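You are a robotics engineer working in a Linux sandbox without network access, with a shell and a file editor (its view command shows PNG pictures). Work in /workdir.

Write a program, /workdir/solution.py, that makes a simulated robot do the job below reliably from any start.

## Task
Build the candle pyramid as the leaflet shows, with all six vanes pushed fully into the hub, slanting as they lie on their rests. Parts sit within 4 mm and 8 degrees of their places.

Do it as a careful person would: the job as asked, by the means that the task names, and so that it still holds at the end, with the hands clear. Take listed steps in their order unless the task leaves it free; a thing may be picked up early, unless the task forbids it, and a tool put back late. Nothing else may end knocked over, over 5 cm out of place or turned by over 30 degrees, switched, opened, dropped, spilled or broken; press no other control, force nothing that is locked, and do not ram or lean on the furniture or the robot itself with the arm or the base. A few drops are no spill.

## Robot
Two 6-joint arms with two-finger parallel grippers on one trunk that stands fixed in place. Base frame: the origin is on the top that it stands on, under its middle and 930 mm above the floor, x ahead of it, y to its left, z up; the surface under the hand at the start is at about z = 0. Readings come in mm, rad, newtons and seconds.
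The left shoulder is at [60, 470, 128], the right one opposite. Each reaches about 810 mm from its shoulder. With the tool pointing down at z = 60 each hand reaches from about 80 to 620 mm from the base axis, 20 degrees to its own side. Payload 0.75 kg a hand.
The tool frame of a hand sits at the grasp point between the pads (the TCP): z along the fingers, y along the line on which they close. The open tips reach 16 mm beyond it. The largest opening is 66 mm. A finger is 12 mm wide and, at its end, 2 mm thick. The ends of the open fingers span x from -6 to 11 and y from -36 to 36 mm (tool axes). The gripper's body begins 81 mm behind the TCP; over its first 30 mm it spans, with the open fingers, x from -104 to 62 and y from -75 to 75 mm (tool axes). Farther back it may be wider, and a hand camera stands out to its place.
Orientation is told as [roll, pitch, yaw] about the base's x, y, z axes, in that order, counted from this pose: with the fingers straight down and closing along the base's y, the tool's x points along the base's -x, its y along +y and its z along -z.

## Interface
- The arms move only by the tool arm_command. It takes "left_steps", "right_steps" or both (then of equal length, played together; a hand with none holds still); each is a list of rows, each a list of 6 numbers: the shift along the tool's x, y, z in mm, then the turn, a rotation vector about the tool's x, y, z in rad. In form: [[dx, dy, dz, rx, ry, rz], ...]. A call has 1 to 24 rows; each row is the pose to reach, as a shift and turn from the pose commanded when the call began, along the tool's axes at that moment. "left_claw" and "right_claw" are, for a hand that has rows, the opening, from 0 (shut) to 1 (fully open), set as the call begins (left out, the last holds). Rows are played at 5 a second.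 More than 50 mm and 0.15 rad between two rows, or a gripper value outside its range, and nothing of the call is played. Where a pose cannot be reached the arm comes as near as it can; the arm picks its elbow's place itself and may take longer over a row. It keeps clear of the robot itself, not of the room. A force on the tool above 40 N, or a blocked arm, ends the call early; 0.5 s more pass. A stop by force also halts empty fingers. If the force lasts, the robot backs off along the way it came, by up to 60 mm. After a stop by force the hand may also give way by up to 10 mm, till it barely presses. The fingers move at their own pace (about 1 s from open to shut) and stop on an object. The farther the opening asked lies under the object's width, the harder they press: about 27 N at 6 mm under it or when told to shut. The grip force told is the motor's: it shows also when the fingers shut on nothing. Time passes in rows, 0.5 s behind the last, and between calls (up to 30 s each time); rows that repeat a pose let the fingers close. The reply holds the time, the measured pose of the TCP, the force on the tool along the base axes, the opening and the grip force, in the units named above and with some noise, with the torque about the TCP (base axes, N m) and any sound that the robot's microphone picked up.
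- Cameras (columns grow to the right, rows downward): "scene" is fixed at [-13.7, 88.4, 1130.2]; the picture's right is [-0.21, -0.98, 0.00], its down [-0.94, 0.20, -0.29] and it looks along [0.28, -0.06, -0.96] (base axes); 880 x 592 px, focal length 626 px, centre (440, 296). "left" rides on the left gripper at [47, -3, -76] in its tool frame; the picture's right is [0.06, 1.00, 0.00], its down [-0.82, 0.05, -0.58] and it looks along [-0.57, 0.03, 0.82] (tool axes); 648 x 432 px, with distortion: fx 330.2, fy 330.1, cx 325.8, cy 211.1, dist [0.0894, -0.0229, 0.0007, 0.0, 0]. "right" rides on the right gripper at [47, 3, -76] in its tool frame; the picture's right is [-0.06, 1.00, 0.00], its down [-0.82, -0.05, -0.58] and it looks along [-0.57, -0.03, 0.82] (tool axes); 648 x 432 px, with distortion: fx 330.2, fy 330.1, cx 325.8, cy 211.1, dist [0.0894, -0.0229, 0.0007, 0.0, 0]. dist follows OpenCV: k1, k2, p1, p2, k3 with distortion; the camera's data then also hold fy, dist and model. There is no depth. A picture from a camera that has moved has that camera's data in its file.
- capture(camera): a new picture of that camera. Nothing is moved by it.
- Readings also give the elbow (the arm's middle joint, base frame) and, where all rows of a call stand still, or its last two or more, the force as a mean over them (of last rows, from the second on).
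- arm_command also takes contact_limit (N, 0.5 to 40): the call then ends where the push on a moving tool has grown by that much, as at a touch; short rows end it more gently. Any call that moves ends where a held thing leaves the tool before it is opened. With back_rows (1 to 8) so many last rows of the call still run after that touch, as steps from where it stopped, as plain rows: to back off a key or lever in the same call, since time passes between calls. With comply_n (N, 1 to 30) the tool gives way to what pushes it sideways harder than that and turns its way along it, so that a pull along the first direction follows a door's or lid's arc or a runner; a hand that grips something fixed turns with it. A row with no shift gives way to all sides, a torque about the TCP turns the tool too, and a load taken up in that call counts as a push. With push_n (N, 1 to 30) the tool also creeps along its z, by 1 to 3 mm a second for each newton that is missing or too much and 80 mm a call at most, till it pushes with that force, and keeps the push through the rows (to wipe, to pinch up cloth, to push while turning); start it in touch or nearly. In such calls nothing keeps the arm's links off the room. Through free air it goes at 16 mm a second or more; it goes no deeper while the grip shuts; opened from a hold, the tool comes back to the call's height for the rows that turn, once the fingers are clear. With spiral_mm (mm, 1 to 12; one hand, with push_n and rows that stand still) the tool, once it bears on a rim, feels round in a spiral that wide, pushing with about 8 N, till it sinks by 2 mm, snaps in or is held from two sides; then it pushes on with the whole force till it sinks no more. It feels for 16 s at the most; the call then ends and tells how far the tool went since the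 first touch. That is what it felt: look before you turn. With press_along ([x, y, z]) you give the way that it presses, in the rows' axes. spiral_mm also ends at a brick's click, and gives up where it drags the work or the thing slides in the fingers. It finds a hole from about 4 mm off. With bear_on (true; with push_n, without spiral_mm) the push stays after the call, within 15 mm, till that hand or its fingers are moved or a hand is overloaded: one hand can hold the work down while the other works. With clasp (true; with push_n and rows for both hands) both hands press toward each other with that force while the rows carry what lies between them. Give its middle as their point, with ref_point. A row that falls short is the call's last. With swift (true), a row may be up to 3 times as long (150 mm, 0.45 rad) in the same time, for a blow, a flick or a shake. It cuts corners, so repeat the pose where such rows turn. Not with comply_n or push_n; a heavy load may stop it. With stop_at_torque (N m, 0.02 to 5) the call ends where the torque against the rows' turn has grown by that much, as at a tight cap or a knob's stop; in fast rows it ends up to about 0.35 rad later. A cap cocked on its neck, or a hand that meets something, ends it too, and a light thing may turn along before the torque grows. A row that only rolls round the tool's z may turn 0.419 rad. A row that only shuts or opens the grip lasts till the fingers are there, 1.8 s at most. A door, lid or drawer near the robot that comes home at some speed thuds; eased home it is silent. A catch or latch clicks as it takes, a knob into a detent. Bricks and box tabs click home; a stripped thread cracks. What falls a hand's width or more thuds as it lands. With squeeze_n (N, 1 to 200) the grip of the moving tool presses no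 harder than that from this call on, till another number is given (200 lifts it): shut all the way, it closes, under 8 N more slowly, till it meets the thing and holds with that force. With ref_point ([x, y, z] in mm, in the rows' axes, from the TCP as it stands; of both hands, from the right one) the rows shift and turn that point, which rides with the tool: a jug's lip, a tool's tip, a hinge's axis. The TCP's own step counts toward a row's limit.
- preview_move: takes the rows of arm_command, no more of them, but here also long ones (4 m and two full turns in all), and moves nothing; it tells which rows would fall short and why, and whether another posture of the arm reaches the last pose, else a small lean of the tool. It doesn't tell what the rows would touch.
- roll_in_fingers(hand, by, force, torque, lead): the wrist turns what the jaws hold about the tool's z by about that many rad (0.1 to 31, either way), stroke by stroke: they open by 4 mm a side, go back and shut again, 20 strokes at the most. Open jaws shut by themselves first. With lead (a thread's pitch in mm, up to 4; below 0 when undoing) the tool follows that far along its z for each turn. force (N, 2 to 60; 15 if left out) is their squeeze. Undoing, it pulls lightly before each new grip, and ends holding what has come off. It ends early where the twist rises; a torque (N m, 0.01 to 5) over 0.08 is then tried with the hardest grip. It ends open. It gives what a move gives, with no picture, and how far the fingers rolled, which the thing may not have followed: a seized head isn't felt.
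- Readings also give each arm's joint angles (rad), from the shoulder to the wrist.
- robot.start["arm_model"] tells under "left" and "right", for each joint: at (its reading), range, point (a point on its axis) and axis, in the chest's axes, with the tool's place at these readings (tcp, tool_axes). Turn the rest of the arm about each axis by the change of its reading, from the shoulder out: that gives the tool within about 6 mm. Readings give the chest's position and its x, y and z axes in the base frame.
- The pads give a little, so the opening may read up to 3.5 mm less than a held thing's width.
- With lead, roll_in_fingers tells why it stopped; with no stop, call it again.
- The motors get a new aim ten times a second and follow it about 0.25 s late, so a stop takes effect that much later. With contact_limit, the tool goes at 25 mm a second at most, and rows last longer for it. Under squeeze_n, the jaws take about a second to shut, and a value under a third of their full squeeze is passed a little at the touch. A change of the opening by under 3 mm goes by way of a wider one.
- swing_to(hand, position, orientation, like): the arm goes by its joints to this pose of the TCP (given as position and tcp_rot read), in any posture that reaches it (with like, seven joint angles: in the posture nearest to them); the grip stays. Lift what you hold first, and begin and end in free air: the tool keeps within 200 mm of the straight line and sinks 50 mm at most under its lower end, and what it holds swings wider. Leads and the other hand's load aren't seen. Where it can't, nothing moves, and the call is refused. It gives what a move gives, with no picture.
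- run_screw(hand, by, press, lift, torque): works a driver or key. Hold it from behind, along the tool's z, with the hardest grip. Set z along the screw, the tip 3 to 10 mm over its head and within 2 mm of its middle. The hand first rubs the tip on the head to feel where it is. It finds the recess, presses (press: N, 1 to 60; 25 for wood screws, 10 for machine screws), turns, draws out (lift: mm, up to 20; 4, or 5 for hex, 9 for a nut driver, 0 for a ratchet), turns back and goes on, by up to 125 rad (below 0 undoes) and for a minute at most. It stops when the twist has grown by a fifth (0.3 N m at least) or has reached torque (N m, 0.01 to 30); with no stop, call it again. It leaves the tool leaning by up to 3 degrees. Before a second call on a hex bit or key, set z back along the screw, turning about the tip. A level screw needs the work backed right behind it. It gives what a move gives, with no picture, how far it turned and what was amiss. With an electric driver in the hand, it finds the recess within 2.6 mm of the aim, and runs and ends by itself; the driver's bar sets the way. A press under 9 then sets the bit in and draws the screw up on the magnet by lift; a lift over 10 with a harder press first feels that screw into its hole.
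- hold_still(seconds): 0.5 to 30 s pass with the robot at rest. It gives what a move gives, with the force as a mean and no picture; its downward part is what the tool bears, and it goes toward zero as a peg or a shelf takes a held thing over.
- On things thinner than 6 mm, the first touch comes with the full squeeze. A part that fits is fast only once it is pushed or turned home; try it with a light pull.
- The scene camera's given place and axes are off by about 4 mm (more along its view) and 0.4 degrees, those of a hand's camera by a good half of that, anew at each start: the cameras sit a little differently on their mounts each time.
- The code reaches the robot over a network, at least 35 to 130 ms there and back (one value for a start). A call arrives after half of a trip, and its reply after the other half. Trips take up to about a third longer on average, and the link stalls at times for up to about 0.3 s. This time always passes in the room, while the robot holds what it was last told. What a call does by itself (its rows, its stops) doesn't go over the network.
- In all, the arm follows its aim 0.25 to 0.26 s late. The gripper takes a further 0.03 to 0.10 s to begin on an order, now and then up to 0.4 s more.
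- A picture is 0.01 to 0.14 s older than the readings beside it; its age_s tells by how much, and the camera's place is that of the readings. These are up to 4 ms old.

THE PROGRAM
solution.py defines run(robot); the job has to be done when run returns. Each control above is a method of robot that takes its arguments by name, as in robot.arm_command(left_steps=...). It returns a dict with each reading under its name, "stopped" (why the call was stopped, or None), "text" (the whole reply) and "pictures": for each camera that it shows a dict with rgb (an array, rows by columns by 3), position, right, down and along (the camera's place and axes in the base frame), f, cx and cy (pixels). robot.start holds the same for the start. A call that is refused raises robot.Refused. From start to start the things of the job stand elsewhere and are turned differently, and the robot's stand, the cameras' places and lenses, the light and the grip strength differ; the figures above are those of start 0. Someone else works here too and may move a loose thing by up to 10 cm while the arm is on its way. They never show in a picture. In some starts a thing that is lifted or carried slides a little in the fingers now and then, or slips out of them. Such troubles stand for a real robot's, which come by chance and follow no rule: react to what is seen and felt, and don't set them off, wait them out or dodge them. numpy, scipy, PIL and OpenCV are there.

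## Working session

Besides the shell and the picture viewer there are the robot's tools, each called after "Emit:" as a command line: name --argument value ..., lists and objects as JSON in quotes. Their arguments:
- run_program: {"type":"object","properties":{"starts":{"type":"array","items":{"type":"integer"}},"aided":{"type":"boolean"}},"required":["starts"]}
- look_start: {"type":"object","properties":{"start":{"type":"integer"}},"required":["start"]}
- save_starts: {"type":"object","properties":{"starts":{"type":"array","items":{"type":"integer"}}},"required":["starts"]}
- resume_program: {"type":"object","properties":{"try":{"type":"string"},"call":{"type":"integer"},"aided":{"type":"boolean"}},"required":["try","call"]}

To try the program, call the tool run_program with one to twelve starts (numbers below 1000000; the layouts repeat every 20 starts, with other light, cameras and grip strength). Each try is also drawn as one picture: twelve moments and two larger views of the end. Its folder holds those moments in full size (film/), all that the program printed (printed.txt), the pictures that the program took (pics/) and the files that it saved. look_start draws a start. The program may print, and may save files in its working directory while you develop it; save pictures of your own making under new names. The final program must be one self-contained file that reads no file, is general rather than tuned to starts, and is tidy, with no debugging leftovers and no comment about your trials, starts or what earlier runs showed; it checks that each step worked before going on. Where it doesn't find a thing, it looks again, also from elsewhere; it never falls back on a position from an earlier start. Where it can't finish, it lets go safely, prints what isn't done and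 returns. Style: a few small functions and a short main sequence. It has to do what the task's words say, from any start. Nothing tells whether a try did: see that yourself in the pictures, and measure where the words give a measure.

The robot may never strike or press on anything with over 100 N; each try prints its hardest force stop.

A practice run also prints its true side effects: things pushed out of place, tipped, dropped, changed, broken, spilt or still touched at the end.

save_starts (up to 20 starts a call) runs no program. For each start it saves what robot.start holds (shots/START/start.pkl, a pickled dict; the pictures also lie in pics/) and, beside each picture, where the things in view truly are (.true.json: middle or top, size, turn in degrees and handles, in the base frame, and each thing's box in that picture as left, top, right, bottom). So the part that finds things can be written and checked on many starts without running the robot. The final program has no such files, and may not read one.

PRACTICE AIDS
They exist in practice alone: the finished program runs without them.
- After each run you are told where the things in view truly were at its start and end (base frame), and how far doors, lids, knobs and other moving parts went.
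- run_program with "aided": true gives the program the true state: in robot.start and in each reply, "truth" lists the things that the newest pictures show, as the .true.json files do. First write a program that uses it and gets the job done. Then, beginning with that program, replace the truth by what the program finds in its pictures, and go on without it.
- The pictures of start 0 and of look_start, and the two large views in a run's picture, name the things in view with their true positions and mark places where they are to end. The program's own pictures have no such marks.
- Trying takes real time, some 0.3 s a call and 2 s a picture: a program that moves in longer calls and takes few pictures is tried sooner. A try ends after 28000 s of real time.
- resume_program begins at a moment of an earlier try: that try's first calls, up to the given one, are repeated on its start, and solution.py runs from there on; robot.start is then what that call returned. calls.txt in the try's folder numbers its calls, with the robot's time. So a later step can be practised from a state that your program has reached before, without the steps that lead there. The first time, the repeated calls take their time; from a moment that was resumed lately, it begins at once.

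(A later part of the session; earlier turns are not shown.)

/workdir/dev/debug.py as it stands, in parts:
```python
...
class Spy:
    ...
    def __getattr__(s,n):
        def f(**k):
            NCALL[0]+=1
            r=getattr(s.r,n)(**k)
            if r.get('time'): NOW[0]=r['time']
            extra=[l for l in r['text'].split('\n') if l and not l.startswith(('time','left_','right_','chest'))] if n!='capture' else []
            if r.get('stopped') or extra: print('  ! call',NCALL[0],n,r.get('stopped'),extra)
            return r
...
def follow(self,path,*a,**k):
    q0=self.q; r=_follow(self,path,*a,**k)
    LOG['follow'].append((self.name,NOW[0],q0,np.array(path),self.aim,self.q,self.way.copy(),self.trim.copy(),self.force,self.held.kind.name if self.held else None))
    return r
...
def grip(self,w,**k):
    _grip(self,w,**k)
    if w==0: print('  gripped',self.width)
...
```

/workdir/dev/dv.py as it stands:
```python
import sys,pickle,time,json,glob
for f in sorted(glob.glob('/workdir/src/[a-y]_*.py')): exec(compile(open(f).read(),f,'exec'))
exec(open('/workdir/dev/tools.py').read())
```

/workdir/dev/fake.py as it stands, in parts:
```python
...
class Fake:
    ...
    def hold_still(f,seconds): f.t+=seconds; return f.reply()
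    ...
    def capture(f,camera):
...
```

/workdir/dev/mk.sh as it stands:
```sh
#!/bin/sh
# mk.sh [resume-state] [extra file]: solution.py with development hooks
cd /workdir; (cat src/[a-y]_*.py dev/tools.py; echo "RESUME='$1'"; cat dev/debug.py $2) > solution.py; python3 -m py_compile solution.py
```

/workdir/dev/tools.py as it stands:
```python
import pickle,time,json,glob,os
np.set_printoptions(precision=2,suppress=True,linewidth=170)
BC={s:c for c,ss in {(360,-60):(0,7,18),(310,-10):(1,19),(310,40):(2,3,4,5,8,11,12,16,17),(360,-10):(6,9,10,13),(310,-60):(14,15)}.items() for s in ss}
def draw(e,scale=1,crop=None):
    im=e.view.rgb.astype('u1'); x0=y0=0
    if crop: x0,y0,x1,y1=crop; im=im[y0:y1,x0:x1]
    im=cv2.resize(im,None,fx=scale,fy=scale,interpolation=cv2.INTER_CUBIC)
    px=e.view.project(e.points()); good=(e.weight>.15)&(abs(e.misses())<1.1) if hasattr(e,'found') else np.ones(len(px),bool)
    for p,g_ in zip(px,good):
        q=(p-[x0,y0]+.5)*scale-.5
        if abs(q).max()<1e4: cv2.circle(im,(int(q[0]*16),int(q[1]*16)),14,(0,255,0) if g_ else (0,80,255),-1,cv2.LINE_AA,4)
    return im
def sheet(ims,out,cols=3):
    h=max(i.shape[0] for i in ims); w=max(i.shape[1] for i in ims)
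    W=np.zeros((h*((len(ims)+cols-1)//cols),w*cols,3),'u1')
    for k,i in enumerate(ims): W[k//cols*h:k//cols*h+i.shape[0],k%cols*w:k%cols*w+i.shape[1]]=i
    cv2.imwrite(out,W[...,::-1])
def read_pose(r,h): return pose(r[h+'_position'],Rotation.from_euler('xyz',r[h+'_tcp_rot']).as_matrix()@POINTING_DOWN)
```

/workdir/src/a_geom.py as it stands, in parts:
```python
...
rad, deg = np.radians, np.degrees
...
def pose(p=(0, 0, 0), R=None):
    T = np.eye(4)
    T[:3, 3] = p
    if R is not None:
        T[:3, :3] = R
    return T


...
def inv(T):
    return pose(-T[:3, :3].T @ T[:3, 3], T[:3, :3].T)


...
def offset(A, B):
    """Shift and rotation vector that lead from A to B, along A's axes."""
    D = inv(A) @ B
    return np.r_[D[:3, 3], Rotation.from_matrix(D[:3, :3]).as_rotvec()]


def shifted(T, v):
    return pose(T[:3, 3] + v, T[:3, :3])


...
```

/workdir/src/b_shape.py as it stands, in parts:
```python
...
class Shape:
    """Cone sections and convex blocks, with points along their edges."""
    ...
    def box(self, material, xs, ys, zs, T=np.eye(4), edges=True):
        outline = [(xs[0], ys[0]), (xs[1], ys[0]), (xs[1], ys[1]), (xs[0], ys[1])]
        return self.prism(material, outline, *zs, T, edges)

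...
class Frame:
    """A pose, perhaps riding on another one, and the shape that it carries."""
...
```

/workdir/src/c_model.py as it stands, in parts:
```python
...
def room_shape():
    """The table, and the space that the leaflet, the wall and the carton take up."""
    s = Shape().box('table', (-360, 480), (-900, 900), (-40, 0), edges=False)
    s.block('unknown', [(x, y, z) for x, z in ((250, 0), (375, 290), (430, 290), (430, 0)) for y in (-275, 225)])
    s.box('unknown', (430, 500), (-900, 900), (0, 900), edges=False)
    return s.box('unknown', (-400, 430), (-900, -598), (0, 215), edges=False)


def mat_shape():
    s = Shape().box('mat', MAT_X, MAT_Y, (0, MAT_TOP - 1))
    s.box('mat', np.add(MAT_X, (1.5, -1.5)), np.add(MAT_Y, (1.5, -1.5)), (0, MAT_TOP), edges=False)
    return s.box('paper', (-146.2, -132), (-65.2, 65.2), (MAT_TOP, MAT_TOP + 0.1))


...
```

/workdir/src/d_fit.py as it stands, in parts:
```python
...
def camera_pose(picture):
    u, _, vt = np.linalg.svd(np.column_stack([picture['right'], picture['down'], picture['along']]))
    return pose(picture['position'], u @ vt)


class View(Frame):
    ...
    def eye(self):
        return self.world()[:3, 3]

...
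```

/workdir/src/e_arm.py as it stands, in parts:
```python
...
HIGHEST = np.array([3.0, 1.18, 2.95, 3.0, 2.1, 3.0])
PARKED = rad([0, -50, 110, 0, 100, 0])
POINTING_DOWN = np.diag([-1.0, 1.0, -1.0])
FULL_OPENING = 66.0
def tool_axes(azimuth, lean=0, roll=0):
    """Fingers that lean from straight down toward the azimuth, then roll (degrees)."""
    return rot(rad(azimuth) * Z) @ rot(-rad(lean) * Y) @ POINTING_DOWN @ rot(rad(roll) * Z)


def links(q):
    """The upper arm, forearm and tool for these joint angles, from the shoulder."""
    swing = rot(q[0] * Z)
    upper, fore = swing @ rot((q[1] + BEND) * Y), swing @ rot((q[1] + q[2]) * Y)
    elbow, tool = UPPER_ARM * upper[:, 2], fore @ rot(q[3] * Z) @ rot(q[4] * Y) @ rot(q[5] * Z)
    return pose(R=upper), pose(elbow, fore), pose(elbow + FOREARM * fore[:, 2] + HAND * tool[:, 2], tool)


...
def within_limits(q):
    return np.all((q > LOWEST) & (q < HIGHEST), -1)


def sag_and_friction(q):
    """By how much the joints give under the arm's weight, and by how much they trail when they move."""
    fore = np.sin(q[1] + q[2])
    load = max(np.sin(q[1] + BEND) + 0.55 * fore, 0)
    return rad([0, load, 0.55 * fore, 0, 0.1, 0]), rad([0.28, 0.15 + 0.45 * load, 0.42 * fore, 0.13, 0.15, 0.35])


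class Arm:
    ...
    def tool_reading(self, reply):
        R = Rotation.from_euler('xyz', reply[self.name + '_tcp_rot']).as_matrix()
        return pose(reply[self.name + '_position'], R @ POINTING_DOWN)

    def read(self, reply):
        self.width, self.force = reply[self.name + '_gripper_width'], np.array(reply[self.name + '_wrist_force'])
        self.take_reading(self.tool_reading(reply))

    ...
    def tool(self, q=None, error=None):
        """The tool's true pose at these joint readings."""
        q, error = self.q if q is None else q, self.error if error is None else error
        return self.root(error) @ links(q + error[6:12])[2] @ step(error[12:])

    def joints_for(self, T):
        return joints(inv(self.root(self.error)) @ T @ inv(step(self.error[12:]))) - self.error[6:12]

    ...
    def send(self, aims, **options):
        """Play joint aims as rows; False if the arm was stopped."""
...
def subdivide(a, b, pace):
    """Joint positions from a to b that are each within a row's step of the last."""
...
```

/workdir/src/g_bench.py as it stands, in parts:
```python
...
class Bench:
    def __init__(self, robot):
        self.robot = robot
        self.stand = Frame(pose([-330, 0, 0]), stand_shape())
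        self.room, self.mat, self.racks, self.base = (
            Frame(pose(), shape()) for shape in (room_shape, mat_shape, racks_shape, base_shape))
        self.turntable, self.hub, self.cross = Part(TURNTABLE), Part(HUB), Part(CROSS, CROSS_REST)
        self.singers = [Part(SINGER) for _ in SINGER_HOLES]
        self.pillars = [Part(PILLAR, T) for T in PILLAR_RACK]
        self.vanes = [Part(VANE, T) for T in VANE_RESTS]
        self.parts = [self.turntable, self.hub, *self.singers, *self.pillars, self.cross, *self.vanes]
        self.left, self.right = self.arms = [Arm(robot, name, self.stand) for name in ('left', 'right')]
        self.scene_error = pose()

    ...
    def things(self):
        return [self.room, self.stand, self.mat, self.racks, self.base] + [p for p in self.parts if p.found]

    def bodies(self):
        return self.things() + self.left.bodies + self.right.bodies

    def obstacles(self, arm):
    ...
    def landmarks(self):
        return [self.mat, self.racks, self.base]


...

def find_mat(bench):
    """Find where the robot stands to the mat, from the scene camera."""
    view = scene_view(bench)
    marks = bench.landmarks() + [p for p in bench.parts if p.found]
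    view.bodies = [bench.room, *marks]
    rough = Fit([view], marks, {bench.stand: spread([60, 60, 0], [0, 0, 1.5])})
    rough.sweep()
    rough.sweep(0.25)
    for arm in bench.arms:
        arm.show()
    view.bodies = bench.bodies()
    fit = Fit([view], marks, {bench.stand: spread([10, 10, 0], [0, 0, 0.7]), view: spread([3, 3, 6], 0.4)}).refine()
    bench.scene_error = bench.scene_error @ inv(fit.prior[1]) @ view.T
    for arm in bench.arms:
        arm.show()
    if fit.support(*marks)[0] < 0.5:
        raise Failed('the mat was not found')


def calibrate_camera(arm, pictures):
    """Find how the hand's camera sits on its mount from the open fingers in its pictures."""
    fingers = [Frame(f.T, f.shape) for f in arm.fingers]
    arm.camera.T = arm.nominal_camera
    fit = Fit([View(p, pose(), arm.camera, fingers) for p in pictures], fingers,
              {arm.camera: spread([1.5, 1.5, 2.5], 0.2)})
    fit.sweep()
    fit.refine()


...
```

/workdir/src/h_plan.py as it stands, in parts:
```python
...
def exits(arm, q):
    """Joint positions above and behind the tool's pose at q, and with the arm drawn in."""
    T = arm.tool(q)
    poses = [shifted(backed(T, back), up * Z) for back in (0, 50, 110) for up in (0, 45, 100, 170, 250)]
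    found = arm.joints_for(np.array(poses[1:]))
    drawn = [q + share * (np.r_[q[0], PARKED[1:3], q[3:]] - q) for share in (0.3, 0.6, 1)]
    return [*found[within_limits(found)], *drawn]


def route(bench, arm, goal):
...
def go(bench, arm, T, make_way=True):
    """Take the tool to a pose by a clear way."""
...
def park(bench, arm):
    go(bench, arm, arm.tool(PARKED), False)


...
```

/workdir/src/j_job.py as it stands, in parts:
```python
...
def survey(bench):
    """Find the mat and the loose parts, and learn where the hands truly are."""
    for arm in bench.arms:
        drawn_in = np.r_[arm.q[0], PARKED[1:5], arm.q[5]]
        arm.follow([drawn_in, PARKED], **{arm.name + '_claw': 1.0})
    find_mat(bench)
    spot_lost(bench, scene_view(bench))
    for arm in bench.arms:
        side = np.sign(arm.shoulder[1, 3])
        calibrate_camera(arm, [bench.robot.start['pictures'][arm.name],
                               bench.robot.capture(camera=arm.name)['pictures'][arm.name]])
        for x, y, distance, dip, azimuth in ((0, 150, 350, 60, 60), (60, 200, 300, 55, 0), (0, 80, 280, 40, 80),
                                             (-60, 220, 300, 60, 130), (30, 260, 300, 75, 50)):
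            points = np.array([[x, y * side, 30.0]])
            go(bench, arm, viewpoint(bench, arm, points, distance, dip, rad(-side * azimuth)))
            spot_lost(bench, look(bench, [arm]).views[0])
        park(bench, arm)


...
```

View /tmp/a.png

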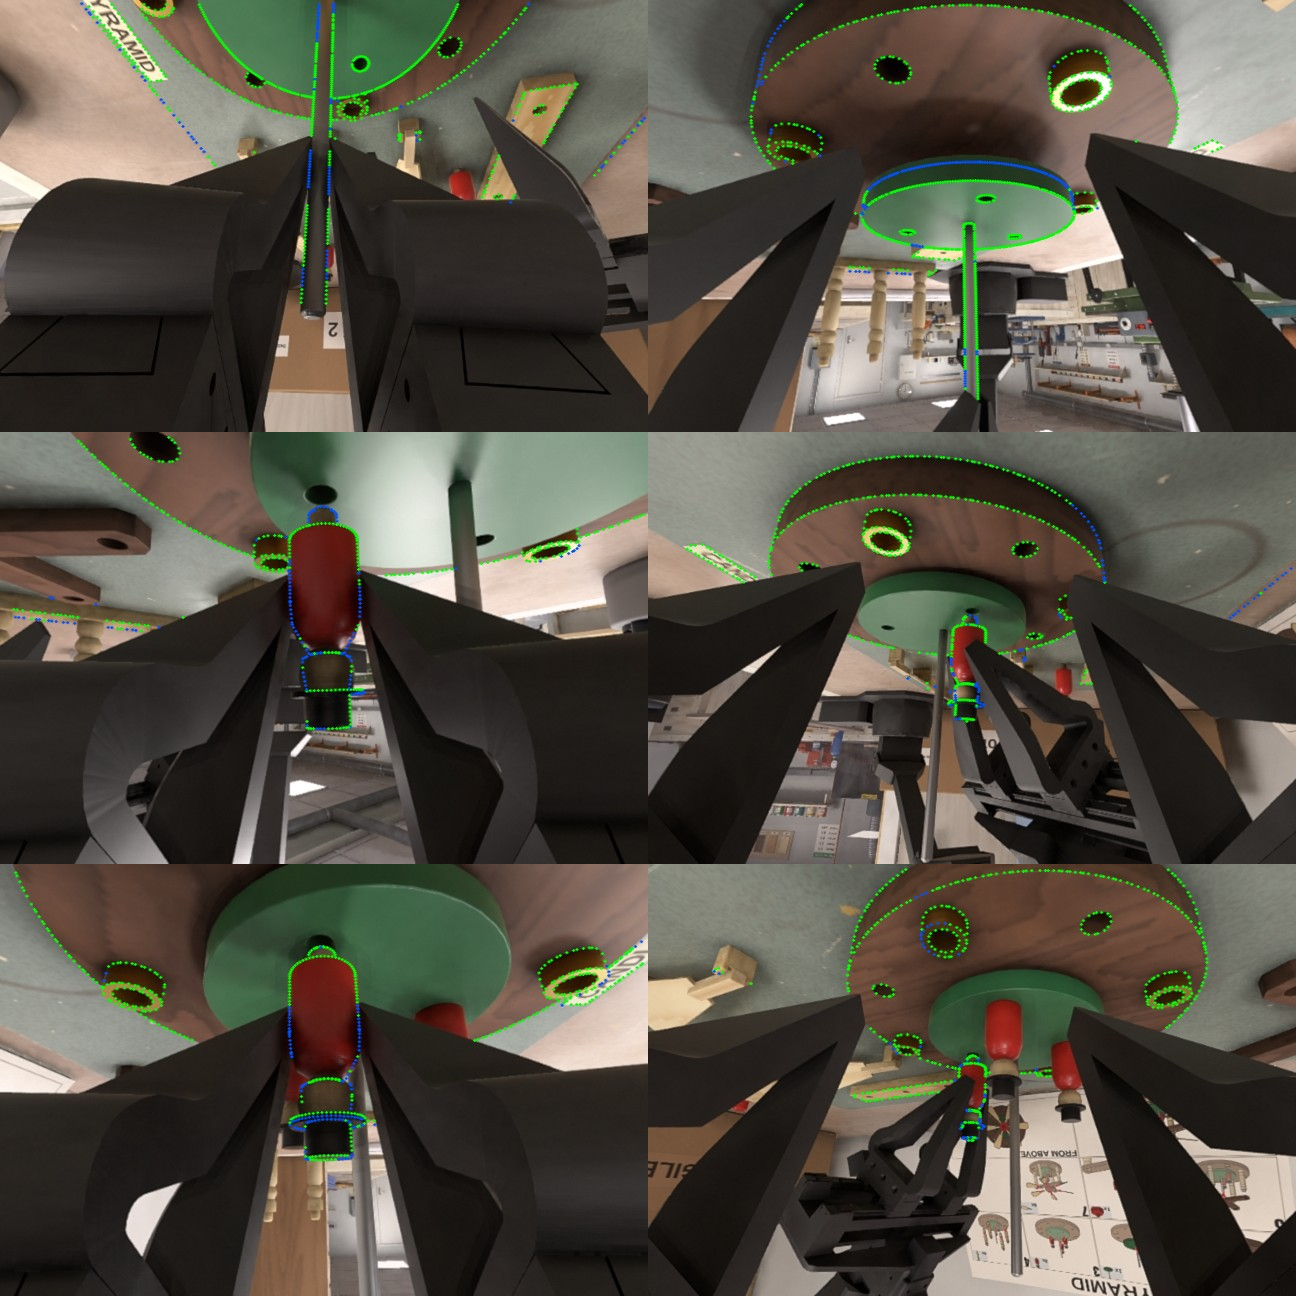

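```bash
cd /workdir && cat dev/e_fric.py; ls runs; ls runs/008*/ | head; ls runs/007*/ | head
```

```text
def run(robot):
    h='right'; LOG=[]
    K=lambda q: pose(*fk(h,q))
    robot.swing_to(hand='left',position=[300,450,300],orientation=[0,0,0])
    p,R=[300,-30,200],toolR(60,20)
    q=q0=ik(h,p,R); cmd=T0=K(q)
    r=robot.swing_to(hand=h,position=p,orientation=[float(x) for x in R2rpy(R)])
    print(r['text'])
    def log(tag,r):
        m=ik(h,r[h+'_position'],rpy2R(r[h+'_tcp_rot'])); LOG.append((tag,r['time'],q.copy(),m,np.array(r[h+'_position'])-p,r[h+'_wrist_force'],r[h+'_moment']))
    def to(qs,tag):
        nonlocal cmd,q
        r=robot.arm_command(right_steps=[offset(cmd,K(x)).tolist() for x in qs]); q=qs[-1]; cmd=K(q); log(tag,r)
    at=lambda v: ik(h,np.array(p)+v,R)
    D=rad([.5,1.0,.8,.35,.35,.6])
    W=(1.3,1.3,-1.1,-1.1,.9,.9,-.7,-.7,.5,.5,-.3,-.3,0,0)
    try:
      if robot.start['left_position'][0]>340:
        for i in range(5): to([at([0,0,z]) for z in (15,30,30,20,10,0,0,0)],'rep')
        for i in range(6): to([at([.4*i,0,z]) for z in (15,30,30,20,10,0,0,0)],'shift')
        for i in range(4): to([at([0,0,z]) for z in (15,30,30,26,22,18,15,12,10,8,6,4,2,1,0,0,0)],'slow')
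        for i in range(6): to([q0+rad(.05*i)+D*a for a in W],'dith')
      else:
        for j in range(6):
            to([q0+D*a for a in W],'dith')
            for i in range(12): to([q+rad([.06,.1,.1,.06,.06,.1][j])*np.eye(6)[j]]*2,'j%d'%j)
    finally:
      pickle.dump(LOG,open('log.pkl','wb'))
002_start0
003_start17
004_start17
005_start17
005_start3
006_start17
006_start3
007_start17
007_start3
008_start17
008_start3
009_start16
009_start17
runs/008_start17/:
calls.txt
film
film.png
log.pkl
pics
printed.txt
solution.py

runs/008_start3/:
runs/007_start17/:
calls.txt
film
film.png
pics
printed.txt
solution.py

runs/007_start3/:
calls.txt
```

```bash
cd /workdir && cat > /tmp/x2.py <<'E'
import pickle,numpy as np
np.set_printoptions(precision=2,suppress=True,linewidth=170)
L=pickle.load(open('runs/008_start3/log.pkl','rb'))
for j in range(6):
    rows=[l for l in L if l[0]=='j%d'%j]
    print(j,'aim',np.degrees([l[2][j]-rows[0][2][j] for l in rows])); print('   q ',np.degrees([l[3][j]-rows[0][2][j] for l in rows]))
L=pickle.load(open('runs/008_start17/log.pkl','rb'))
for l in L[:15]: print(l[0],np.degrees(l[3]-l[2]),l[4])
E
python3 /tmp/x2.py
```

```text
0 aim [0.   0.06 0.12 0.18 0.24 0.3  0.36 0.42 0.48 0.54 0.6  0.66]
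   q  [-0.01 -0.02 -0.02 -0.02  0.02  0.03  0.05  0.16  0.17  0.18  0.35  0.38]
1 aim [0.  0.1 0.2 0.3 0.4 0.5 0.6 0.7 0.8 0.9 1.  1.1]
   q  [0.9  0.87 0.89 0.92 0.93 0.96 0.97 1.33 1.35 1.33 1.32 1.53]
2 aim [0.  0.1 0.2 0.3 0.4 0.5 0.6 0.7 0.8 0.9 1.  1.1]
   q  [0.97 0.92 0.92 1.04 1.1  1.08 1.11 1.07 1.38 1.71 1.68 1.91]
3 aim [0.   0.06 0.12 0.18 0.24 0.3  0.36 0.42 0.48 0.54 0.6  0.66]
   q  [-0.21  0.32  0.32  0.32  0.32  0.31  0.3   0.3   0.67  0.66  0.66  0.66]
4 aim [0.   0.06 0.12 0.18 0.24 0.3  0.36 0.42 0.48 0.54 0.6  0.66]
   q  [-0.42 -0.42 -0.43  0.04  0.09  0.11  0.13  0.13  0.15  0.56  0.41  0.3 ]
5 aim [0.  0.1 0.2 0.3 0.4 0.5 0.6 0.7 0.8 0.9 1.  1.1]
   q  [-0.36 -0.36 -0.1   0.04  0.04  0.04  0.04  0.05  0.27  0.4   0.4   0.4 ]
rep [-0.24  0.47  0.35  0.13 -0.01  0.01] [ 1.2 -1.4 -6.3]
rep [-0.24  0.51  0.23  0.13  0.06  0.01] [ 1.3 -1.2 -6. ]
rep [-0.24  0.55  0.17  0.17  0.2  -0.12] [ 1.1 -1.3 -6.1]
rep [-0.26  0.49  0.18  0.13  0.01 -0.17] [ 1.6 -1.  -5.5]
rep [-0.21  0.5  -0.01  0.11  0.09 -0.12] [ 1.5 -0.4 -4.4]
shift [-0.16  0.55  0.23 -0.03 -0.09 -0.02] [ 1.4 -0.6 -6.2]
shift [-0.16  0.58  0.06  0.07  0.05 -0.17] [ 1.6 -0.3 -5.5]
shift [-0.11  0.52  0.26  0.06  0.02 -0.11] [ 1.3 -0.7 -6.3]
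shift [-0.11  0.54  0.54  0.1  -0.16 -0.23] [ 1.4 -1.  -8. ]
shift [-0.07  0.52  0.47  0.08 -0.08 -0.19] [ 1.5 -0.9 -7.5]
shift [ 0.    0.42  0.25  0.05  0.02 -0.11] [ 1.6 -0.3 -5.3]
slow [-0.21  0.67  0.12  0.14  0.12 -0.34] [ 1.2 -0.7 -6.8]
slow [-0.21  0.64  0.41  0.14 -0.07 -0.34] [ 1.  -1.1 -8.1]
slow [-0.19  0.7  -0.19  0.13  0.29 -0.33] [ 1.4 -0.1 -5.3]
slow [-0.18  0.73 -0.01  0.12  0.09 -0.3 ] [ 1.3  0.  -6.4]
```

```bash
cd /workdir && cat > /tmp/x2.py <<'E'
exec(open('/workdir/dev/dv.py').read())
L=pickle.load(open('runs/008_start3/log.pkl','rb'))
def jac(q):
    T=links(q)[2]; J=np.zeros((6,6))
    for j in range(6):
        o=offset(T,links(q+1e-5*np.eye(6)[j])[2])/1e-5; J[:3,j]=T[:3,:3]@o[:3]/1000; J[3:,j]=T[:3,:3]@o[3:]
    return J
print(deg(L[0][3]))
for j in range(6):
    rows=[l for l in L if l[0]=='j%d'%j]
    print(j,'aim-q',np.degrees([l[2][j]-l[3][j] for l in rows])); print('   tau ',np.array([(jac(l[3]).T@np.r_[l[5],l[6]])[j] for l in rows]))
E
python3 /tmp/x2.py
```

```text
[61.65 15.45 79.31 -0.81 66.97  1.9 ]
0 aim-q [0.01 0.08 0.14 0.2  0.22 0.27 0.31 0.26 0.31 0.36 0.25 0.28]
   tau  [-0.29 -0.32 -0.52 -0.43 -0.01 -0.49 -0.47  0.11 -0.55 -0.22 -0.34 -0.39]
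1 aim-q [-0.9  -0.77 -0.69 -0.62 -0.53 -0.46 -0.37 -0.63 -0.55 -0.43 -0.32 -0.43]
   tau  [ 0.88  1.63  0.27  0.12  0.14 -0.33 -0.91  1.57  0.85 -0.39 -1.36  0.06]
2 aim-q [-0.97 -0.82 -0.72 -0.74 -0.7  -0.58 -0.51 -0.37 -0.58 -0.81 -0.68 -0.81]
   tau  [ 3.15 -0.03  0.19 -2.73 -2.46 -0.95 -0.7  -2.28 -2.79 -2.87 -0.38 -0.01]
3 aim-q [ 0.21 -0.26 -0.2  -0.14 -0.08 -0.01  0.06  0.12 -0.19 -0.12 -0.06 -0.  ]
   tau  [-0.16 -0.02 -0.09 -0.06 -0.24 -0.16 -0.1  -0.22 -0.15 -0.16 -0.01  0.09]
4 aim-q [ 0.42  0.48  0.55  0.14  0.15  0.19  0.23  0.29  0.33 -0.02  0.19  0.36]
   tau  [ 0.02 -1.35 -1.16  0.27  0.42 -0.02 -0.7  -0.71 -0.54 -0.07 -0.08 -0.21]
5 aim-q [0.36 0.46 0.3  0.26 0.36 0.46 0.56 0.65 0.53 0.5  0.6  0.7 ]
   tau  [ 0.01  0.04 -0.05 -0.08 -0.05 -0.05 -0.07 -0.06 -0.08 -0.05 -0.07 -0.07]
```

```bash
cd /workdir && export OMP_NUM_THREADS=1 && python3 - <<'E'
def sub(f,a,b):
    s=open(f).read(); assert a in s,(f,a); open(f,'w').write(s.replace(a,b))
sub('src/e_arm.py','PARKED = rad([0, -50, 110, 0, 100, 0])','PARKED = rad([0, -48, 124, 0, 85, 0])')
sub('src/c_model.py','the leaflet, the wall and the carton take up','the leaflet, the wall, the lamp and the carton take up')
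sub('src/c_model.py',"    s.box('unknown', (430, 500), (-900, 900), (0, 900), edges=False)\n","    s.box('unknown', (430, 500), (-900, 900), (0, 900), edges=False)\n")
sub('src/c_model.py','the leaflet, the wall, the lamp and the carton take up','the leaflet, the wall and the carton take up')
sub('src/c_model.py','def mat_shape():','''def lamp_shape():
    return Shape().box('unknown', (-270, 430), (262, 570), (535, 850), edges=False)


def mat_shape():''')
sub('src/g_bench.py','''        self.room, self.mat, self.racks, self.base = (
            Frame(pose(), shape()) for shape in (room_shape, mat_shape, racks_shape, base_shape))''','''        self.room, self.lamp, self.mat, self.racks, self.base = (
            Frame(pose(), shape()) for shape in (room_shape, lamp_shape, mat_shape, racks_shape, base_shape))''')
sub('src/g_bench.py','''        return [self.room, self.stand, self.mat, self.racks, self.base] + [p for p in self.parts if p.found]

    def bodies(self):
        return self.things() + self.left.bodies + self.right.bodies
''','''        return [self.lamp, self.room, self.stand, *self.landmarks()] + [p for p in self.parts if p.found]

    def bodies(self):
        """What hides things in a picture."""
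        return self.things()[1:] + self.left.bodies + self.right.bodies
''')
sub('src/j_job.py','''    for arm in bench.arms:
        drawn_in = np.r_[arm.q[0], PARKED[1:5], arm.q[5]]
        arm.follow([drawn_in, PARKED], **{arm.name + '_claw': 1.0})
    find_mat(bench)
''','''    find_mat(bench)
    for arm in bench.arms:
        park(bench, arm)
    find_mat(bench)
''')
sub('src/j_job.py','''        calibrate_camera(arm, [bench.robot.start['pictures'][arm.name],
                               bench.robot.capture(camera=arm.name)['pictures'][arm.name]])
''','''        calibrate_camera(bench.robot, arm)
''')
sub('src/g_bench.py','''def calibrate_camera(arm, pictures):
    """Find how the hand's camera sits on its mount from the open fingers in its pictures."""
''','''def calibrate_camera(robot, arm):
    """Find how the hand's camera sits on its mount from the open fingers in its pictures."""
    arm.grip(FULL_OPENING)
    reading = arm.tool_reading(robot.hold_still(seconds=2))
    pictures = [robot.capture(camera=arm.name)['pictures'][arm.name], robot.start['pictures'][arm.name]]
    arm.nominal_camera = inv(reading) @ camera_pose(pictures[0])
''')
sub('dev/debug.py',"not l.startswith(('time','left_','right_','chest'))","not l.startswith(('time','left_','right_','chest','stops so far')) and 'joints allow a turn' not in l")
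E
cat > /tmp/x1.py <<'E'
def run(robot):
    b=Bench(robot); find_mat(b); park(b,b.left); park(b,b.right); a=b.right
    k=int(robot.start['left_position'][1]>60)
    T=[pose([20,-30,130],tool_axes(60,35)),pose([-40,-70,190],tool_axes(100,25))][k]
    go(b,a,T); q0=a.joints_for(T); rng=np.random.default_rng(0); out=[]
    print(deg(q0),a.nominal_camera)
    sag=sag_and_friction(q0)[0]
    at=lambda v: a.joints_for(shifted(T,v))-sag
    S=rad([1,1,1,1,1,1])
    pats=dict(
      fast=lambda v:[at(v+[6,4,12])]*2+[at(v)],
      med=lambda v:[at(v+[6,4,12])]*2+[at(v+np.array([6,4,12])*s) for s in (.66,.33,0)],
      slow=lambda v:[at(v+[6,4,12])]*2+[at(v+np.array([6,4,12])*s) for s in np.linspace(1,0,9)[1:]],
      jfast=lambda v:[at(v)-1.5*S]*2+[at(v)],
      jmed=lambda v:[at(v)-2*S]*2+[at(v)-s*S for s in (1.33,.66,0)],
      jslow=lambda v:[at(v)-2*S]*2+[at(v)-s*S for s in np.linspace(2,0,9)[1:]],
      jmedhold=lambda v:[at(v)-2*S]*2+[at(v)-s*S for s in (1.33,.66,0,0,0,0)],
      jbig=lambda v:[at(v)-4*S]*2+[at(v)-s*S for s in (3,2,1,0)],
      step=lambda v:[at(v)])
    for n,p in pats.items():
        for i in range(12 if n!='step' else 25):
            v=rng.uniform(-2,2,3)*(1 if n!='step' else 2); q1=a.q; a.send(p(v)); q2=a.q
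            if i%4==0: a.read(robot.hold_still(seconds=1))
            out.append((n,v,a.aim,q1,q2,a.q,a.tool(q2)[:3,3]-T[:3,3]))
    pickle.dump(out,open('log.pkl','wb'))
E
dev/mk.sh "" /tmp/x1.py
```

```text
(no output)
```

Emit:
run_program --starts '[16,17]'

```text
start 16: the program crashed; ended at 0 s after 1 calls; force stops 0; side effects: none; picture: runs/010_start16/film.png
truly, at the start (base frame, mm): green turntable middle [121.0, 88.0, 79.0], turned -8.0 degrees; carol singer middle [400.0, -253.0, 42.0], turned 32.0 degrees; carol singer middle [399.0, -172.0, 42.0], turned 118.0 degrees; carol singer middle [229.0, -364.0, 30.0], turned -30.0 degrees; turned pillar middle [220.0, 385.0, 81.0], turned -90.0 degrees; turned pillar middle [280.0, 385.0, 81.0], turned -90.0 degrees; turned pillar middle [340.0, 385.0, 81.0], turned -90.0 degrees; turned pillar middle [400.0, 385.0, 81.0], turned -90.0 degrees; roof cross middle [422.0, 255.0, 18.0], turned -45.0 degrees; vane hub middle [385.0, -384.0, 20.0], turned 160.0 degrees; pyramid vane middle [209.0, -145.0, 30.0], turned -91.0 degrees; pyramid vane middle [209.0, -277.0, 30.0], turned -91.0 degrees; pyramid vane middle [279.0, -145.0, 30.0], turned -91.0 degrees; pyramid vane middle [279.0, -277.0, 30.0], turned -91.0 degrees; pyramid vane middle [349.0, -145.0, 30.0], turned -91.0 degrees; pyramid vane middle [349.0, -277.0, 30.0], turned -91.0 degrees
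truly, at the end (base frame, mm): green turntable middle [121.0, 88.0, 79.0], turned -8.0 degrees; carol singer middle [400.0, -253.0, 42.0], turned 32.0 degrees; carol singer middle [399.0, -172.0, 42.0], turned 118.0 degrees; carol singer middle [229.0, -364.0, 30.0], turned -30.0 degrees; turned pillar middle [220.0, 385.0, 81.0], turned -90.0 degrees; turned pillar middle [280.0, 385.0, 81.0], turned -90.0 degrees; turned pillar middle [340.0, 385.0, 81.0], turned -90.0 degrees; turned pillar middle [400.0, 385.0, 81.0], turned -90.0 degrees; roof cross middle [422.0, 255.0, 18.0], turned -45.0 degrees; vane hub middle [385.0, -384.0, 20.0], turned 160.0 degrees; pyramid vane middle [209.0, -145.0, 30.0], turned -91.0 degrees; pyramid vane middle [209.0, -277.0, 30.0], turned -91.0 degrees; pyramid vane middle [279.0, -145.0, 30.0], turned -91.0 degrees; pyramid vane middle [279.0, -277.0, 30.0], turned -91.0 degrees; pyramid vane middle [349.0, -145.0, 30.0], turned -91.0 degrees; pyramid vane middle [349.0, -277.0, 30.0], turned -91.0 degrees
no route left [-55.76  39.91  29.96  -0.04 111.49 -55.25] [ -0. -48. 124.   0.  85.  -0.] [20, 20]
Traceback (most recent call last):
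  File "solution.py", line 1595, in run
    b=Bench(robot); find_mat(b); park(b,b.left); park(b,b.right); a=b.right
                                 ~~~~^^^^^^^^^^
  File "solution.py", line 1229, in park
    go(bench, arm, arm.tool(PARKED), False)
    ~~^^^^^^^^^^^^^^^^^^^^^^^^^^^^^^^^^^^^^
  File "solution.py", line 1223, in go
    raise Failed(f'no clear way for the {arm.name} arm')
<run_path>.Failed: no clear way for the left arm

start 17: the program crashed; ended at 0 s after 1 calls; force stops 0; side effects: none; picture: runs/010_start17/film.png
truly, at the start (base frame, mm): green turntable middle [240.0, 245.0, 94.0], turned -90.0 degrees; carol singer middle [442.0, -8.0, 42.0], turned -49.0 degrees; carol singer middle [260.0, -384.0, 30.0], turned -173.0 degrees; carol singer middle [402.0, -212.0, 42.0], turned 157.0 degrees; turned pillar middle [220.0, 385.0, 81.0], turned -90.0 degrees; turned pillar middle [280.0, 385.0, 81.0], turned -90.0 degrees; turned pillar middle [340.0, 385.0, 81.0], turned -90.0 degrees; turned pillar middle [400.0, 385.0, 81.0], turned -90.0 degrees; roof cross middle [422.0, 255.0, 18.0], turned -45.0 degrees; vane hub middle [133.0, -205.0, 20.0], turned -20.0 degrees; pyramid vane middle [209.0, -145.0, 30.0], turned -91.0 degrees; pyramid vane middle [209.0, -277.0, 30.0], turned -91.0 degrees; pyramid vane middle [279.0, -145.0, 30.0], turned -91.0 degrees; pyramid vane middle [279.0, -277.0, 30.0], turned -91.0 degrees; pyramid vane middle [349.0, -145.0, 30.0], turned -91.0 degrees; pyramid vane middle [349.0, -277.0, 30.0], turned -91.0 degrees
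truly, at the end (base frame, mm): green turntable middle [240.0, 245.0, 94.0], turned -90.0 degrees; carol singer middle [442.0, -8.0, 42.0], turned -49.0 degrees; carol singer middle [260.0, -384.0, 30.0], turned -173.0 degrees; carol singer middle [402.0, -212.0, 42.0], turned 157.0 degrees; turned pillar middle [220.0, 385.0, 81.0], turned -90.0 degrees; turned pillar middle [280.0, 385.0, 81.0], turned -90.0 degrees; turned pillar middle [340.0, 385.0, 81.0], turned -90.0 degrees; turned pillar middle [400.0, 385.0, 81.0], turned -90.0 degrees; roof cross middle [422.0, 255.0, 18.0], turned -45.0 degrees; vane hub middle [133.0, -205.0, 20.0], turned -20.0 degrees; pyramid vane middle [209.0, -145.0, 30.0], turned -91.0 degrees; pyramid vane middle [209.0, -277.0, 30.0], turned -91.0 degrees; pyramid vane middle [279.0, -145.0, 30.0], turned -91.0 degrees; pyramid vane middle [279.0, -277.0, 30.0], turned -91.0 degrees; pyramid vane middle [349.0, -145.0, 30.0], turned -91.0 degrees; pyramid vane middle [349.0, -277.0, 30.0], turned -91.0 degrees
  route cpu1.7
no route left [-53.76  26.61  52.99   0.01 101.75 -53.23] [  0. -48. 124.  -0.  85.   0.] [20, 20]
Traceback (most recent call last):
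  File "solution.py", line 1595, in run
    b=Bench(robot); find_mat(b); park(b,b.left); park(b,b.right); a=b.right
                                 ~~~~^^^^^^^^^^
  File "solution.py", line 1229, in park
    go(bench, arm, arm.tool(PARKED), False)
    ~~^^^^^^^^^^^^^^^^^^^^^^^^^^^^^^^^^^^^^
  File "solution.py", line 1223, in go
    raise Failed(f'no clear way for the {arm.name} arm')
<run_path>.Failed: no clear way for the left arm
```

```bash
cd /workdir && export OMP_NUM_THREADS=1 && python3 - <<'E'
def sub(f,a,b):
    s=open(f).read(); assert a in s,(f,a); open(f,'w').write(s.replace(a,b))
sub('src/h_plan.py','''    found = arm.joints_for(np.array(poses[1:]))
    drawn = [q + share * (np.r_[q[0], PARKED[1:3], q[3:]] - q) for share in (0.3, 0.6, 1)]
    return [*found[within_limits(found)], *drawn]
''','''    found = arm.joints_for(np.array(poses[1:]))
    drawn = [[q[0], *rad(pair), *wrist] for pair in ((-35, 118), (-10, 103), (12, 78))
             for wrist in (q[3:], [0, rad(180 - sum(pair) - 10), q[5]])]
    return [*found[within_limits(found)], *drawn]
''')
E
dev/mk.sh; for s in 16 17 0 15; do timeout 20 python3 -u dev/fake.py $s 2>&1 | cut -c1-150 | grep -v -e ' look' -e settle -e pushed -e seen: | head -12; done
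```

```text
== state before turntable call 35 t45
 identify turntable True [-189.    48.     0.4] tilt0.2 yaw-8.0 cpu1.0
 grasp turntable [-189.    48.     0.4] tilt0.2 yaw-8.0 az-158 lean25 dn cost 0.3 cpu0.8
  gripped 4.3
== state before singer call 62 t75
 identify singer True [  90.1 -293.1   12.6] tilt0.8 yaw0.0 cpu0.6
== state before turntable call 35 t48
 identify turntable True [-70.  205.   15.6] tilt0.0 yaw-90.1 cpu1.0
 grasp turntable [-70.  205.   15.6] tilt0.0 yaw-90.1 az-165 lean35 dn cost 0.5 cpu0.8
  gripped 4.3
== state before singer call 62 t78
== state before turntable call 35 t41
 identify turntable True [-184.9  185.4    0.8] tilt13.0 yaw109.8 cpu1.0
 grasp turntable [-184.9  185.4    0.8] tilt13.0 yaw109.8 az-171 lean30 dn cost 1.3 cpu1.3
  gripped 4.3
== state before singer call 63 t74
 identify singer True [ 134.7 -343.8   12.8] tilt0.3 yaw0.0 cpu0.6
== state before turntable call 35 t44
 identify turntable True [-179.   200.9    0.6] tilt0.1 yaw-7.0 cpu1.0
 grasp turntable [-179.   200.9    0.6] tilt0.1 yaw-7.0 az173 lean35 dn cost 0.6 cpu0.6
  gripped 4.3
== state before singer call 62 t75
 identify singer True [ 185.8 -197.8   21.6] tilt90.4 yaw95.0 cpu0.6
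 grasp singer [ 185.8 -197.8   21.6] tilt90.4 yaw95.0 az90 lean35 up cost 2.3 cpu0.2
  gripped 17.5
```

```bash
cd /workdir && dev/mk.sh "" /tmp/x1.py; cp /tmp/x1.py dev/e_ctl.py; timeout 100 python3 -u dev/fake.py 17 2>&1 | tail
```

```text
  File "/workdir/dev/fake.py", line 54, in <module>
    os.chdir('/tmp/fake'); run(Fake())
                           ~~~^^^^^^^^
  File "solution.py", line 1616, in run
  File "solution.py", line 813, in send
  File "solution.py", line 794, in command
  File "/workdir/dev/fake.py", line 41, in arm_command
    T=T0@step(np.array(r)); o=offset(last,T); assert norm(o[:3])<=50 and norm(o[3:])<=.15,o; last=T; f.goto(a,T)
                                                     ^^^^^^^^^^^^^^^^^^^^^^^^^^^^^^^^^^^^
AssertionError: [-12.6  -51.5  -64.75   0.22  -0.09  -0.08]
```

Emit:
run_program --starts '[16,17]'

```text
start 16: the program crashed; ended at 113 s after 69 calls; force stops 0; side effects: none; picture: runs/011_start16/film.png
truly, at the start (base frame, mm): green turntable middle [121.0, 88.0, 79.0], turned -8.0 degrees; carol singer middle [400.0, -253.0, 42.0], turned 32.0 degrees; carol singer middle [399.0, -172.0, 42.0], turned 118.0 degrees; carol singer middle [229.0, -364.0, 30.0], turned -30.0 degrees; turned pillar middle [220.0, 385.0, 81.0], turned -90.0 degrees; turned pillar middle [280.0, 385.0, 81.0], turned -90.0 degrees; turned pillar middle [340.0, 385.0, 81.0], turned -90.0 degrees; turned pillar middle [400.0, 385.0, 81.0], turned -90.0 degrees; roof cross middle [422.0, 255.0, 18.0], turned -45.0 degrees; vane hub middle [385.0, -384.0, 20.0], turned 160.0 degrees; pyramid vane middle [209.0, -145.0, 30.0], turned -91.0 degrees; pyramid vane middle [209.0, -277.0, 30.0], turned -91.0 degrees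; pyramid vane middle [279.0, -145.0, 30.0], turned -91.0 degrees; pyramid vane middle [279.0, -277.0, 30.0], turned -91.0 degrees; pyramid vane middle [349.0, -145.0, 30.0], turned -91.0 degrees; pyramid vane middle [349.0, -277.0, 30.0], turned -91.0 degrees
truly, at the end (base frame, mm): green turntable middle [121.0, 88.0, 79.0], turned -8.0 degrees; carol singer middle [400.0, -253.0, 42.0], turned 32.0 degrees; carol singer middle [399.0, -172.0, 42.0], turned 118.0 degrees; carol singer middle [229.0, -364.0, 30.0], turned -30.0 degrees; turned pillar middle [220.0, 385.0, 81.0], turned -90.0 degrees; turned pillar middle [280.0, 385.0, 81.0], turned -90.0 degrees; turned pillar middle [340.0, 385.0, 81.0], turned -90.0 degrees; turned pillar middle [400.0, 385.0, 81.0], turned -90.0 degrees; roof cross middle [422.0, 255.0, 18.0], turned -45.0 degrees; vane hub middle [385.0, -384.0, 20.0], turned 160.0 degrees; pyramid vane middle [209.0, -145.0, 30.0], turned -91.0 degrees; pyramid vane middle [209.0, -277.0, 30.0], turned -91.0 degrees; pyramid vane middle [279.0, -145.0, 30.0], turned -91.0 degrees; pyramid vane middle [279.0, -277.0, 30.0], turned -91.0 degrees; pyramid vane middle [349.0, -145.0, 30.0], turned -91.0 degrees; pyramid vane middle [349.0, -277.0, 30.0], turned -91.0 degrees
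[60.74 19.85 88.88 -0.58 36.28  0.96] [[ -0.06  -0.82  -0.57  47.76]
 [  1.    -0.05  -0.04   3.48]
 [  0.    -0.57   0.82 -75.78]
 [  0.     0.     0.     1.  ]]
Traceback (most recent call last):
  File "solution.py", line 1616, in run
    v=rng.uniform(-2,2,3)*(1 if n!='step' else 2); q1=a.q; a.send(p(v)); q2=a.q
                                                           ~~~~~~^^^^^^
  File "solution.py", line 813, in send
    if self.command([offset(start, links(q)[2]) for q in chunk], **options)['stopped']:
       ~~~~~~~~~~~~^^^^^^^^^^^^^^^^^^^^^^^^^^^^^^^^^^^^^^^^^^^^^^^^^^^^^^^^
  File "solution.py", line 794, in command
    reply = self.robot.arm_command(**{self.name + '_steps': np.asarray(rows, float).tolist()}, **options)
Refused: row 1 steps farther than a row can; nothing moved

start 17: the program crashed; ended at 198 s after 112 calls; force stops 0; side effects: none; picture: runs/011_start17/film.png
truly, at the start (base frame, mm): green turntable middle [240.0, 245.0, 94.0], turned -90.0 degrees; carol singer middle [442.0, -8.0, 42.0], turned -49.0 degrees; carol singer middle [260.0, -384.0, 30.0], turned -173.0 degrees; carol singer middle [402.0, -212.0, 42.0], turned 157.0 degrees; turned pillar middle [220.0, 385.0, 81.0], turned -90.0 degrees; turned pillar middle [280.0, 385.0, 81.0], turned -90.0 degrees; turned pillar middle [340.0, 385.0, 81.0], turned -90.0 degrees; turned pillar middle [400.0, 385.0, 81.0], turned -90.0 degrees; roof cross middle [422.0, 255.0, 18.0], turned -45.0 degrees; vane hub middle [133.0, -205.0, 20.0], turned -20.0 degrees; pyramid vane middle [209.0, -145.0, 30.0], turned -91.0 degrees; pyramid vane middle [209.0, -277.0, 30.0], turned -91.0 degrees; pyramid vane middle [279.0, -145.0, 30.0], turned -91.0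 degrees; pyramid vane middle [279.0, -277.0, 30.0], turned -91.0 degrees; pyramid vane middle [349.0, -145.0, 30.0], turned -91.0 degrees; pyramid vane middle [349.0, -277.0, 30.0], turned -91.0 degrees
truly, at the end (base frame, mm): green turntable middle [240.0, 245.0, 94.0], turned -90.0 degrees; carol singer middle [442.0, -8.0, 42.0], turned -49.0 degrees; carol singer middle [402.0, -212.0, 42.0], turned 157.0 degrees; turned pillar middle [220.0, 385.0, 81.0], turned -90.0 degrees; turned pillar middle [280.0, 385.0, 81.0], turned -90.0 degrees; turned pillar middle [340.0, 385.0, 81.0], turned -90.0 degrees; turned pillar middle [400.0, 385.0, 81.0], turned -90.0 degrees; roof cross middle [422.0, 255.0, 18.0], turned -45.0 degrees; vane hub middle [133.0, -205.0, 20.0], turned -20.0 degrees; pyramid vane middle [209.0, -145.0, 30.0], turned -91.0 degrees; pyramid vane middle [209.0, -277.0, 30.0], turned -91.0 degrees; pyramid vane middle [279.0, -145.0, 30.0], turned -91.0 degrees; pyramid vane middle [279.0, -277.0, 30.0], turned -91.0 degrees; pyramid vane middle [349.0, -145.0, 30.0], turned -91.0 degrees; pyramid vane middle [349.0, -277.0, 30.0], turned -91.0 degrees; pyramid base middle [310.0, 40.0, 27.0], turned -90.0 degrees
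[ 58.24  12.3   84.86  18.06  64.74 -46.7 ] [[ -0.06  -0.82  -0.57  48.  ]
 [  1.    -0.05  -0.03   2.94]
 [  0.    -0.58   0.82 -76.1 ]
 [  0.     0.     0.     1.  ]]
Traceback (most recent call last):
  File "solution.py", line 1616, in run
    v=rng.uniform(-2,2,3)*(1 if n!='step' else 2); q1=a.q; a.send(p(v)); q2=a.q
                                                           ~~~~~~^^^^^^
  File "solution.py", line 813, in send
    if self.command([offset(start, links(q)[2]) for q in chunk], **options)['stopped']:
       ~~~~~~~~~~~~^^^^^^^^^^^^^^^^^^^^^^^^^^^^^^^^^^^^^^^^^^^^^^^^^^^^^^^^
  File "solution.py", line 794, in command
    reply = self.robot.arm_command(**{self.name + '_steps': np.asarray(rows, float).tolist()}, **options)
Refused: row 1 steps farther than a row can; nothing moved
```

```bash
cd /workdir && python3 - <<'E'
s=open('dev/e_ctl.py').read()
s=s.replace("S=rad([1,1,1,1,1,1])","S=rad([.5,-.55,.7,.6,-.6,.8])")
s=s.replace("a.send(p(v)); q2","P=p(v); a.send(subdivide(a.aim,P[0],45)+P[1:]); q2")
s=s.replace("    pickle.dump(out,open('log.pkl','wb'))","        pickle.dump(out,open('log.pkl','wb'))")
open('dev/e_ctl.py','w').write(s)
E
dev/mk.sh "" dev/e_ctl.py; timeout 100 python3 -u dev/fake.py 17 2>&1 | tail -4;  timeout 100 python3 -u dev/fake.py 16 2>&1 | tail -4
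```

```text
[ 57.83  12.92  83.98  18.23  65.19 -47.31] [[ -0.06  -0.82  -0.57  48.  ]
 [  1.    -0.05  -0.03   2.94]
 [  0.    -0.58   0.82 -76.1 ]
 [  0.     0.     0.     1.  ]]
[60.7  18.84 90.44 -0.66 35.72  1.09] [[ -0.06  -0.82  -0.57  47.76]
 [  1.    -0.05  -0.04   3.48]
 [  0.    -0.57   0.82 -75.78]
 [  0.     0.     0.     1.  ]]
```

Emit:
run_program --starts '[16,17]'

```text
start 16: the program ran to its end; ended at 257 s after 158 calls; force stops 0; side effects: none; picture: runs/012_start16/film.png
truly, at the start (base frame, mm): green turntable middle [121.0, 88.0, 79.0], turned -8.0 degrees; carol singer middle [400.0, -253.0, 42.0], turned 32.0 degrees; carol singer middle [399.0, -172.0, 42.0], turned 118.0 degrees; carol singer middle [229.0, -364.0, 30.0], turned -30.0 degrees; turned pillar middle [220.0, 385.0, 81.0], turned -90.0 degrees; turned pillar middle [280.0, 385.0, 81.0], turned -90.0 degrees; turned pillar middle [340.0, 385.0, 81.0], turned -90.0 degrees; turned pillar middle [400.0, 385.0, 81.0], turned -90.0 degrees; roof cross middle [422.0, 255.0, 18.0], turned -45.0 degrees; vane hub middle [385.0, -384.0, 20.0], turned 160.0 degrees; pyramid vane middle [209.0, -145.0, 30.0], turned -91.0 degrees; pyramid vane middle [209.0, -277.0, 30.0], turned -91.0 degrees; pyramid vane middle [279.0, -145.0, 30.0], turned -91.0 degrees; pyramid vane middle [279.0, -277.0, 30.0], turned -91.0 degrees; pyramid vane middle [349.0, -145.0, 30.0], turned -91.0 degrees; pyramid vane middle [349.0, -277.0, 30.0], turned -91.0 degrees
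truly, at the end (base frame, mm): green turntable middle [121.0, 88.0, 79.0], turned -8.0 degrees; carol singer middle [400.0, -253.0, 42.0], turned 32.0 degrees; carol singer middle [399.0, -172.0, 42.0], turned 118.0 degrees; carol singer middle [229.0, -364.0, 30.0], turned -30.0 degrees; turned pillar middle [220.0, 385.0, 81.0], turned -90.0 degrees; turned pillar middle [280.0, 385.0, 81.0], turned -90.0 degrees; turned pillar middle [340.0, 385.0, 81.0], turned -90.0 degrees; turned pillar middle [400.0, 385.0, 81.0], turned -90.0 degrees; roof cross middle [422.0, 255.0, 18.0], turned -45.0 degrees; vane hub middle [385.0, -384.0, 20.0], turned 160.0 degrees; pyramid vane middle [209.0, -145.0, 30.0], turned -91.0 degrees; pyramid vane middle [209.0, -277.0, 30.0], turned -91.0 degrees; pyramid vane middle [279.0, -145.0, 30.0], turned -91.0 degrees; pyramid vane middle [279.0, -277.0, 30.0], turned -91.0 degrees; pyramid vane middle [349.0, -145.0, 30.0], turned -91.0 degrees; pyramid vane middle [349.0, -277.0, 30.0], turned -91.0 degrees
[60.74 19.85 88.88 -0.58 36.27  0.96] [[ -0.06  -0.82  -0.57  47.76]
 [  1.    -0.05  -0.04   3.48]
 [  0.    -0.57   0.82 -75.78]
 [  0.     0.     0.     1.  ]]

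start 17: the program ran to its end; ended at 256 s after 158 calls; force stops 0; side effects: none; picture: runs/012_start17/film.png
truly, at the start (base frame, mm): green turntable middle [240.0, 245.0, 94.0], turned -90.0 degrees; carol singer middle [442.0, -8.0, 42.0], turned -49.0 degrees; carol singer middle [260.0, -384.0, 30.0], turned -173.0 degrees; carol singer middle [402.0, -212.0, 42.0], turned 157.0 degrees; turned pillar middle [220.0, 385.0, 81.0], turned -90.0 degrees; turned pillar middle [280.0, 385.0, 81.0], turned -90.0 degrees; turned pillar middle [340.0, 385.0, 81.0], turned -90.0 degrees; turned pillar middle [400.0, 385.0, 81.0], turned -90.0 degrees; roof cross middle [422.0, 255.0, 18.0], turned -45.0 degrees; vane hub middle [133.0, -205.0, 20.0], turned -20.0 degrees; pyramid vane middle [209.0, -145.0, 30.0], turned -91.0 degrees; pyramid vane middle [209.0, -277.0, 30.0], turned -91.0 degrees; pyramid vane middle [279.0, -145.0, 30.0], turned -91.0 degrees; pyramid vane middle [279.0, -277.0, 30.0], turned -91.0 degrees; pyramid vane middle [349.0, -145.0, 30.0], turned -91.0 degrees; pyramid vane middle [349.0, -277.0, 30.0], turned -91.0 degrees
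truly, at the end (base frame, mm): green turntable middle [240.0, 245.0, 94.0], turned -90.0 degrees; carol singer middle [442.0, -8.0, 42.0], turned -49.0 degrees; carol singer middle [402.0, -212.0, 42.0], turned 157.0 degrees; turned pillar middle [220.0, 385.0, 81.0], turned -90.0 degrees; turned pillar middle [280.0, 385.0, 81.0], turned -90.0 degrees; turned pillar middle [340.0, 385.0, 81.0], turned -90.0 degrees; turned pillar middle [400.0, 385.0, 81.0], turned -90.0 degrees; roof cross middle [422.0, 255.0, 18.0], turned -45.0 degrees; vane hub middle [133.0, -205.0, 20.0], turned -20.0 degrees; pyramid vane middle [209.0, -145.0, 30.0], turned -91.0 degrees; pyramid vane middle [209.0, -277.0, 30.0], turned -91.0 degrees; pyramid vane middle [279.0, -145.0, 30.0], turned -91.0 degrees; pyramid vane middle [279.0, -277.0, 30.0], turned -91.0 degrees; pyramid vane middle [349.0, -145.0, 30.0], turned -91.0 degrees; pyramid vane middle [349.0, -277.0, 30.0], turned -91.0 degrees; pyramid base middle [310.0, 40.0, 27.0], turned -90.0 degrees
[ 58.24  12.3   84.86  18.06  64.74 -46.7 ] [[ -0.06  -0.82  -0.57  48.  ]
 [  1.    -0.05  -0.03   2.94]
 [  0.    -0.58   0.82 -76.1 ]
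 [  0.     0.     0.     1.  ]]
```

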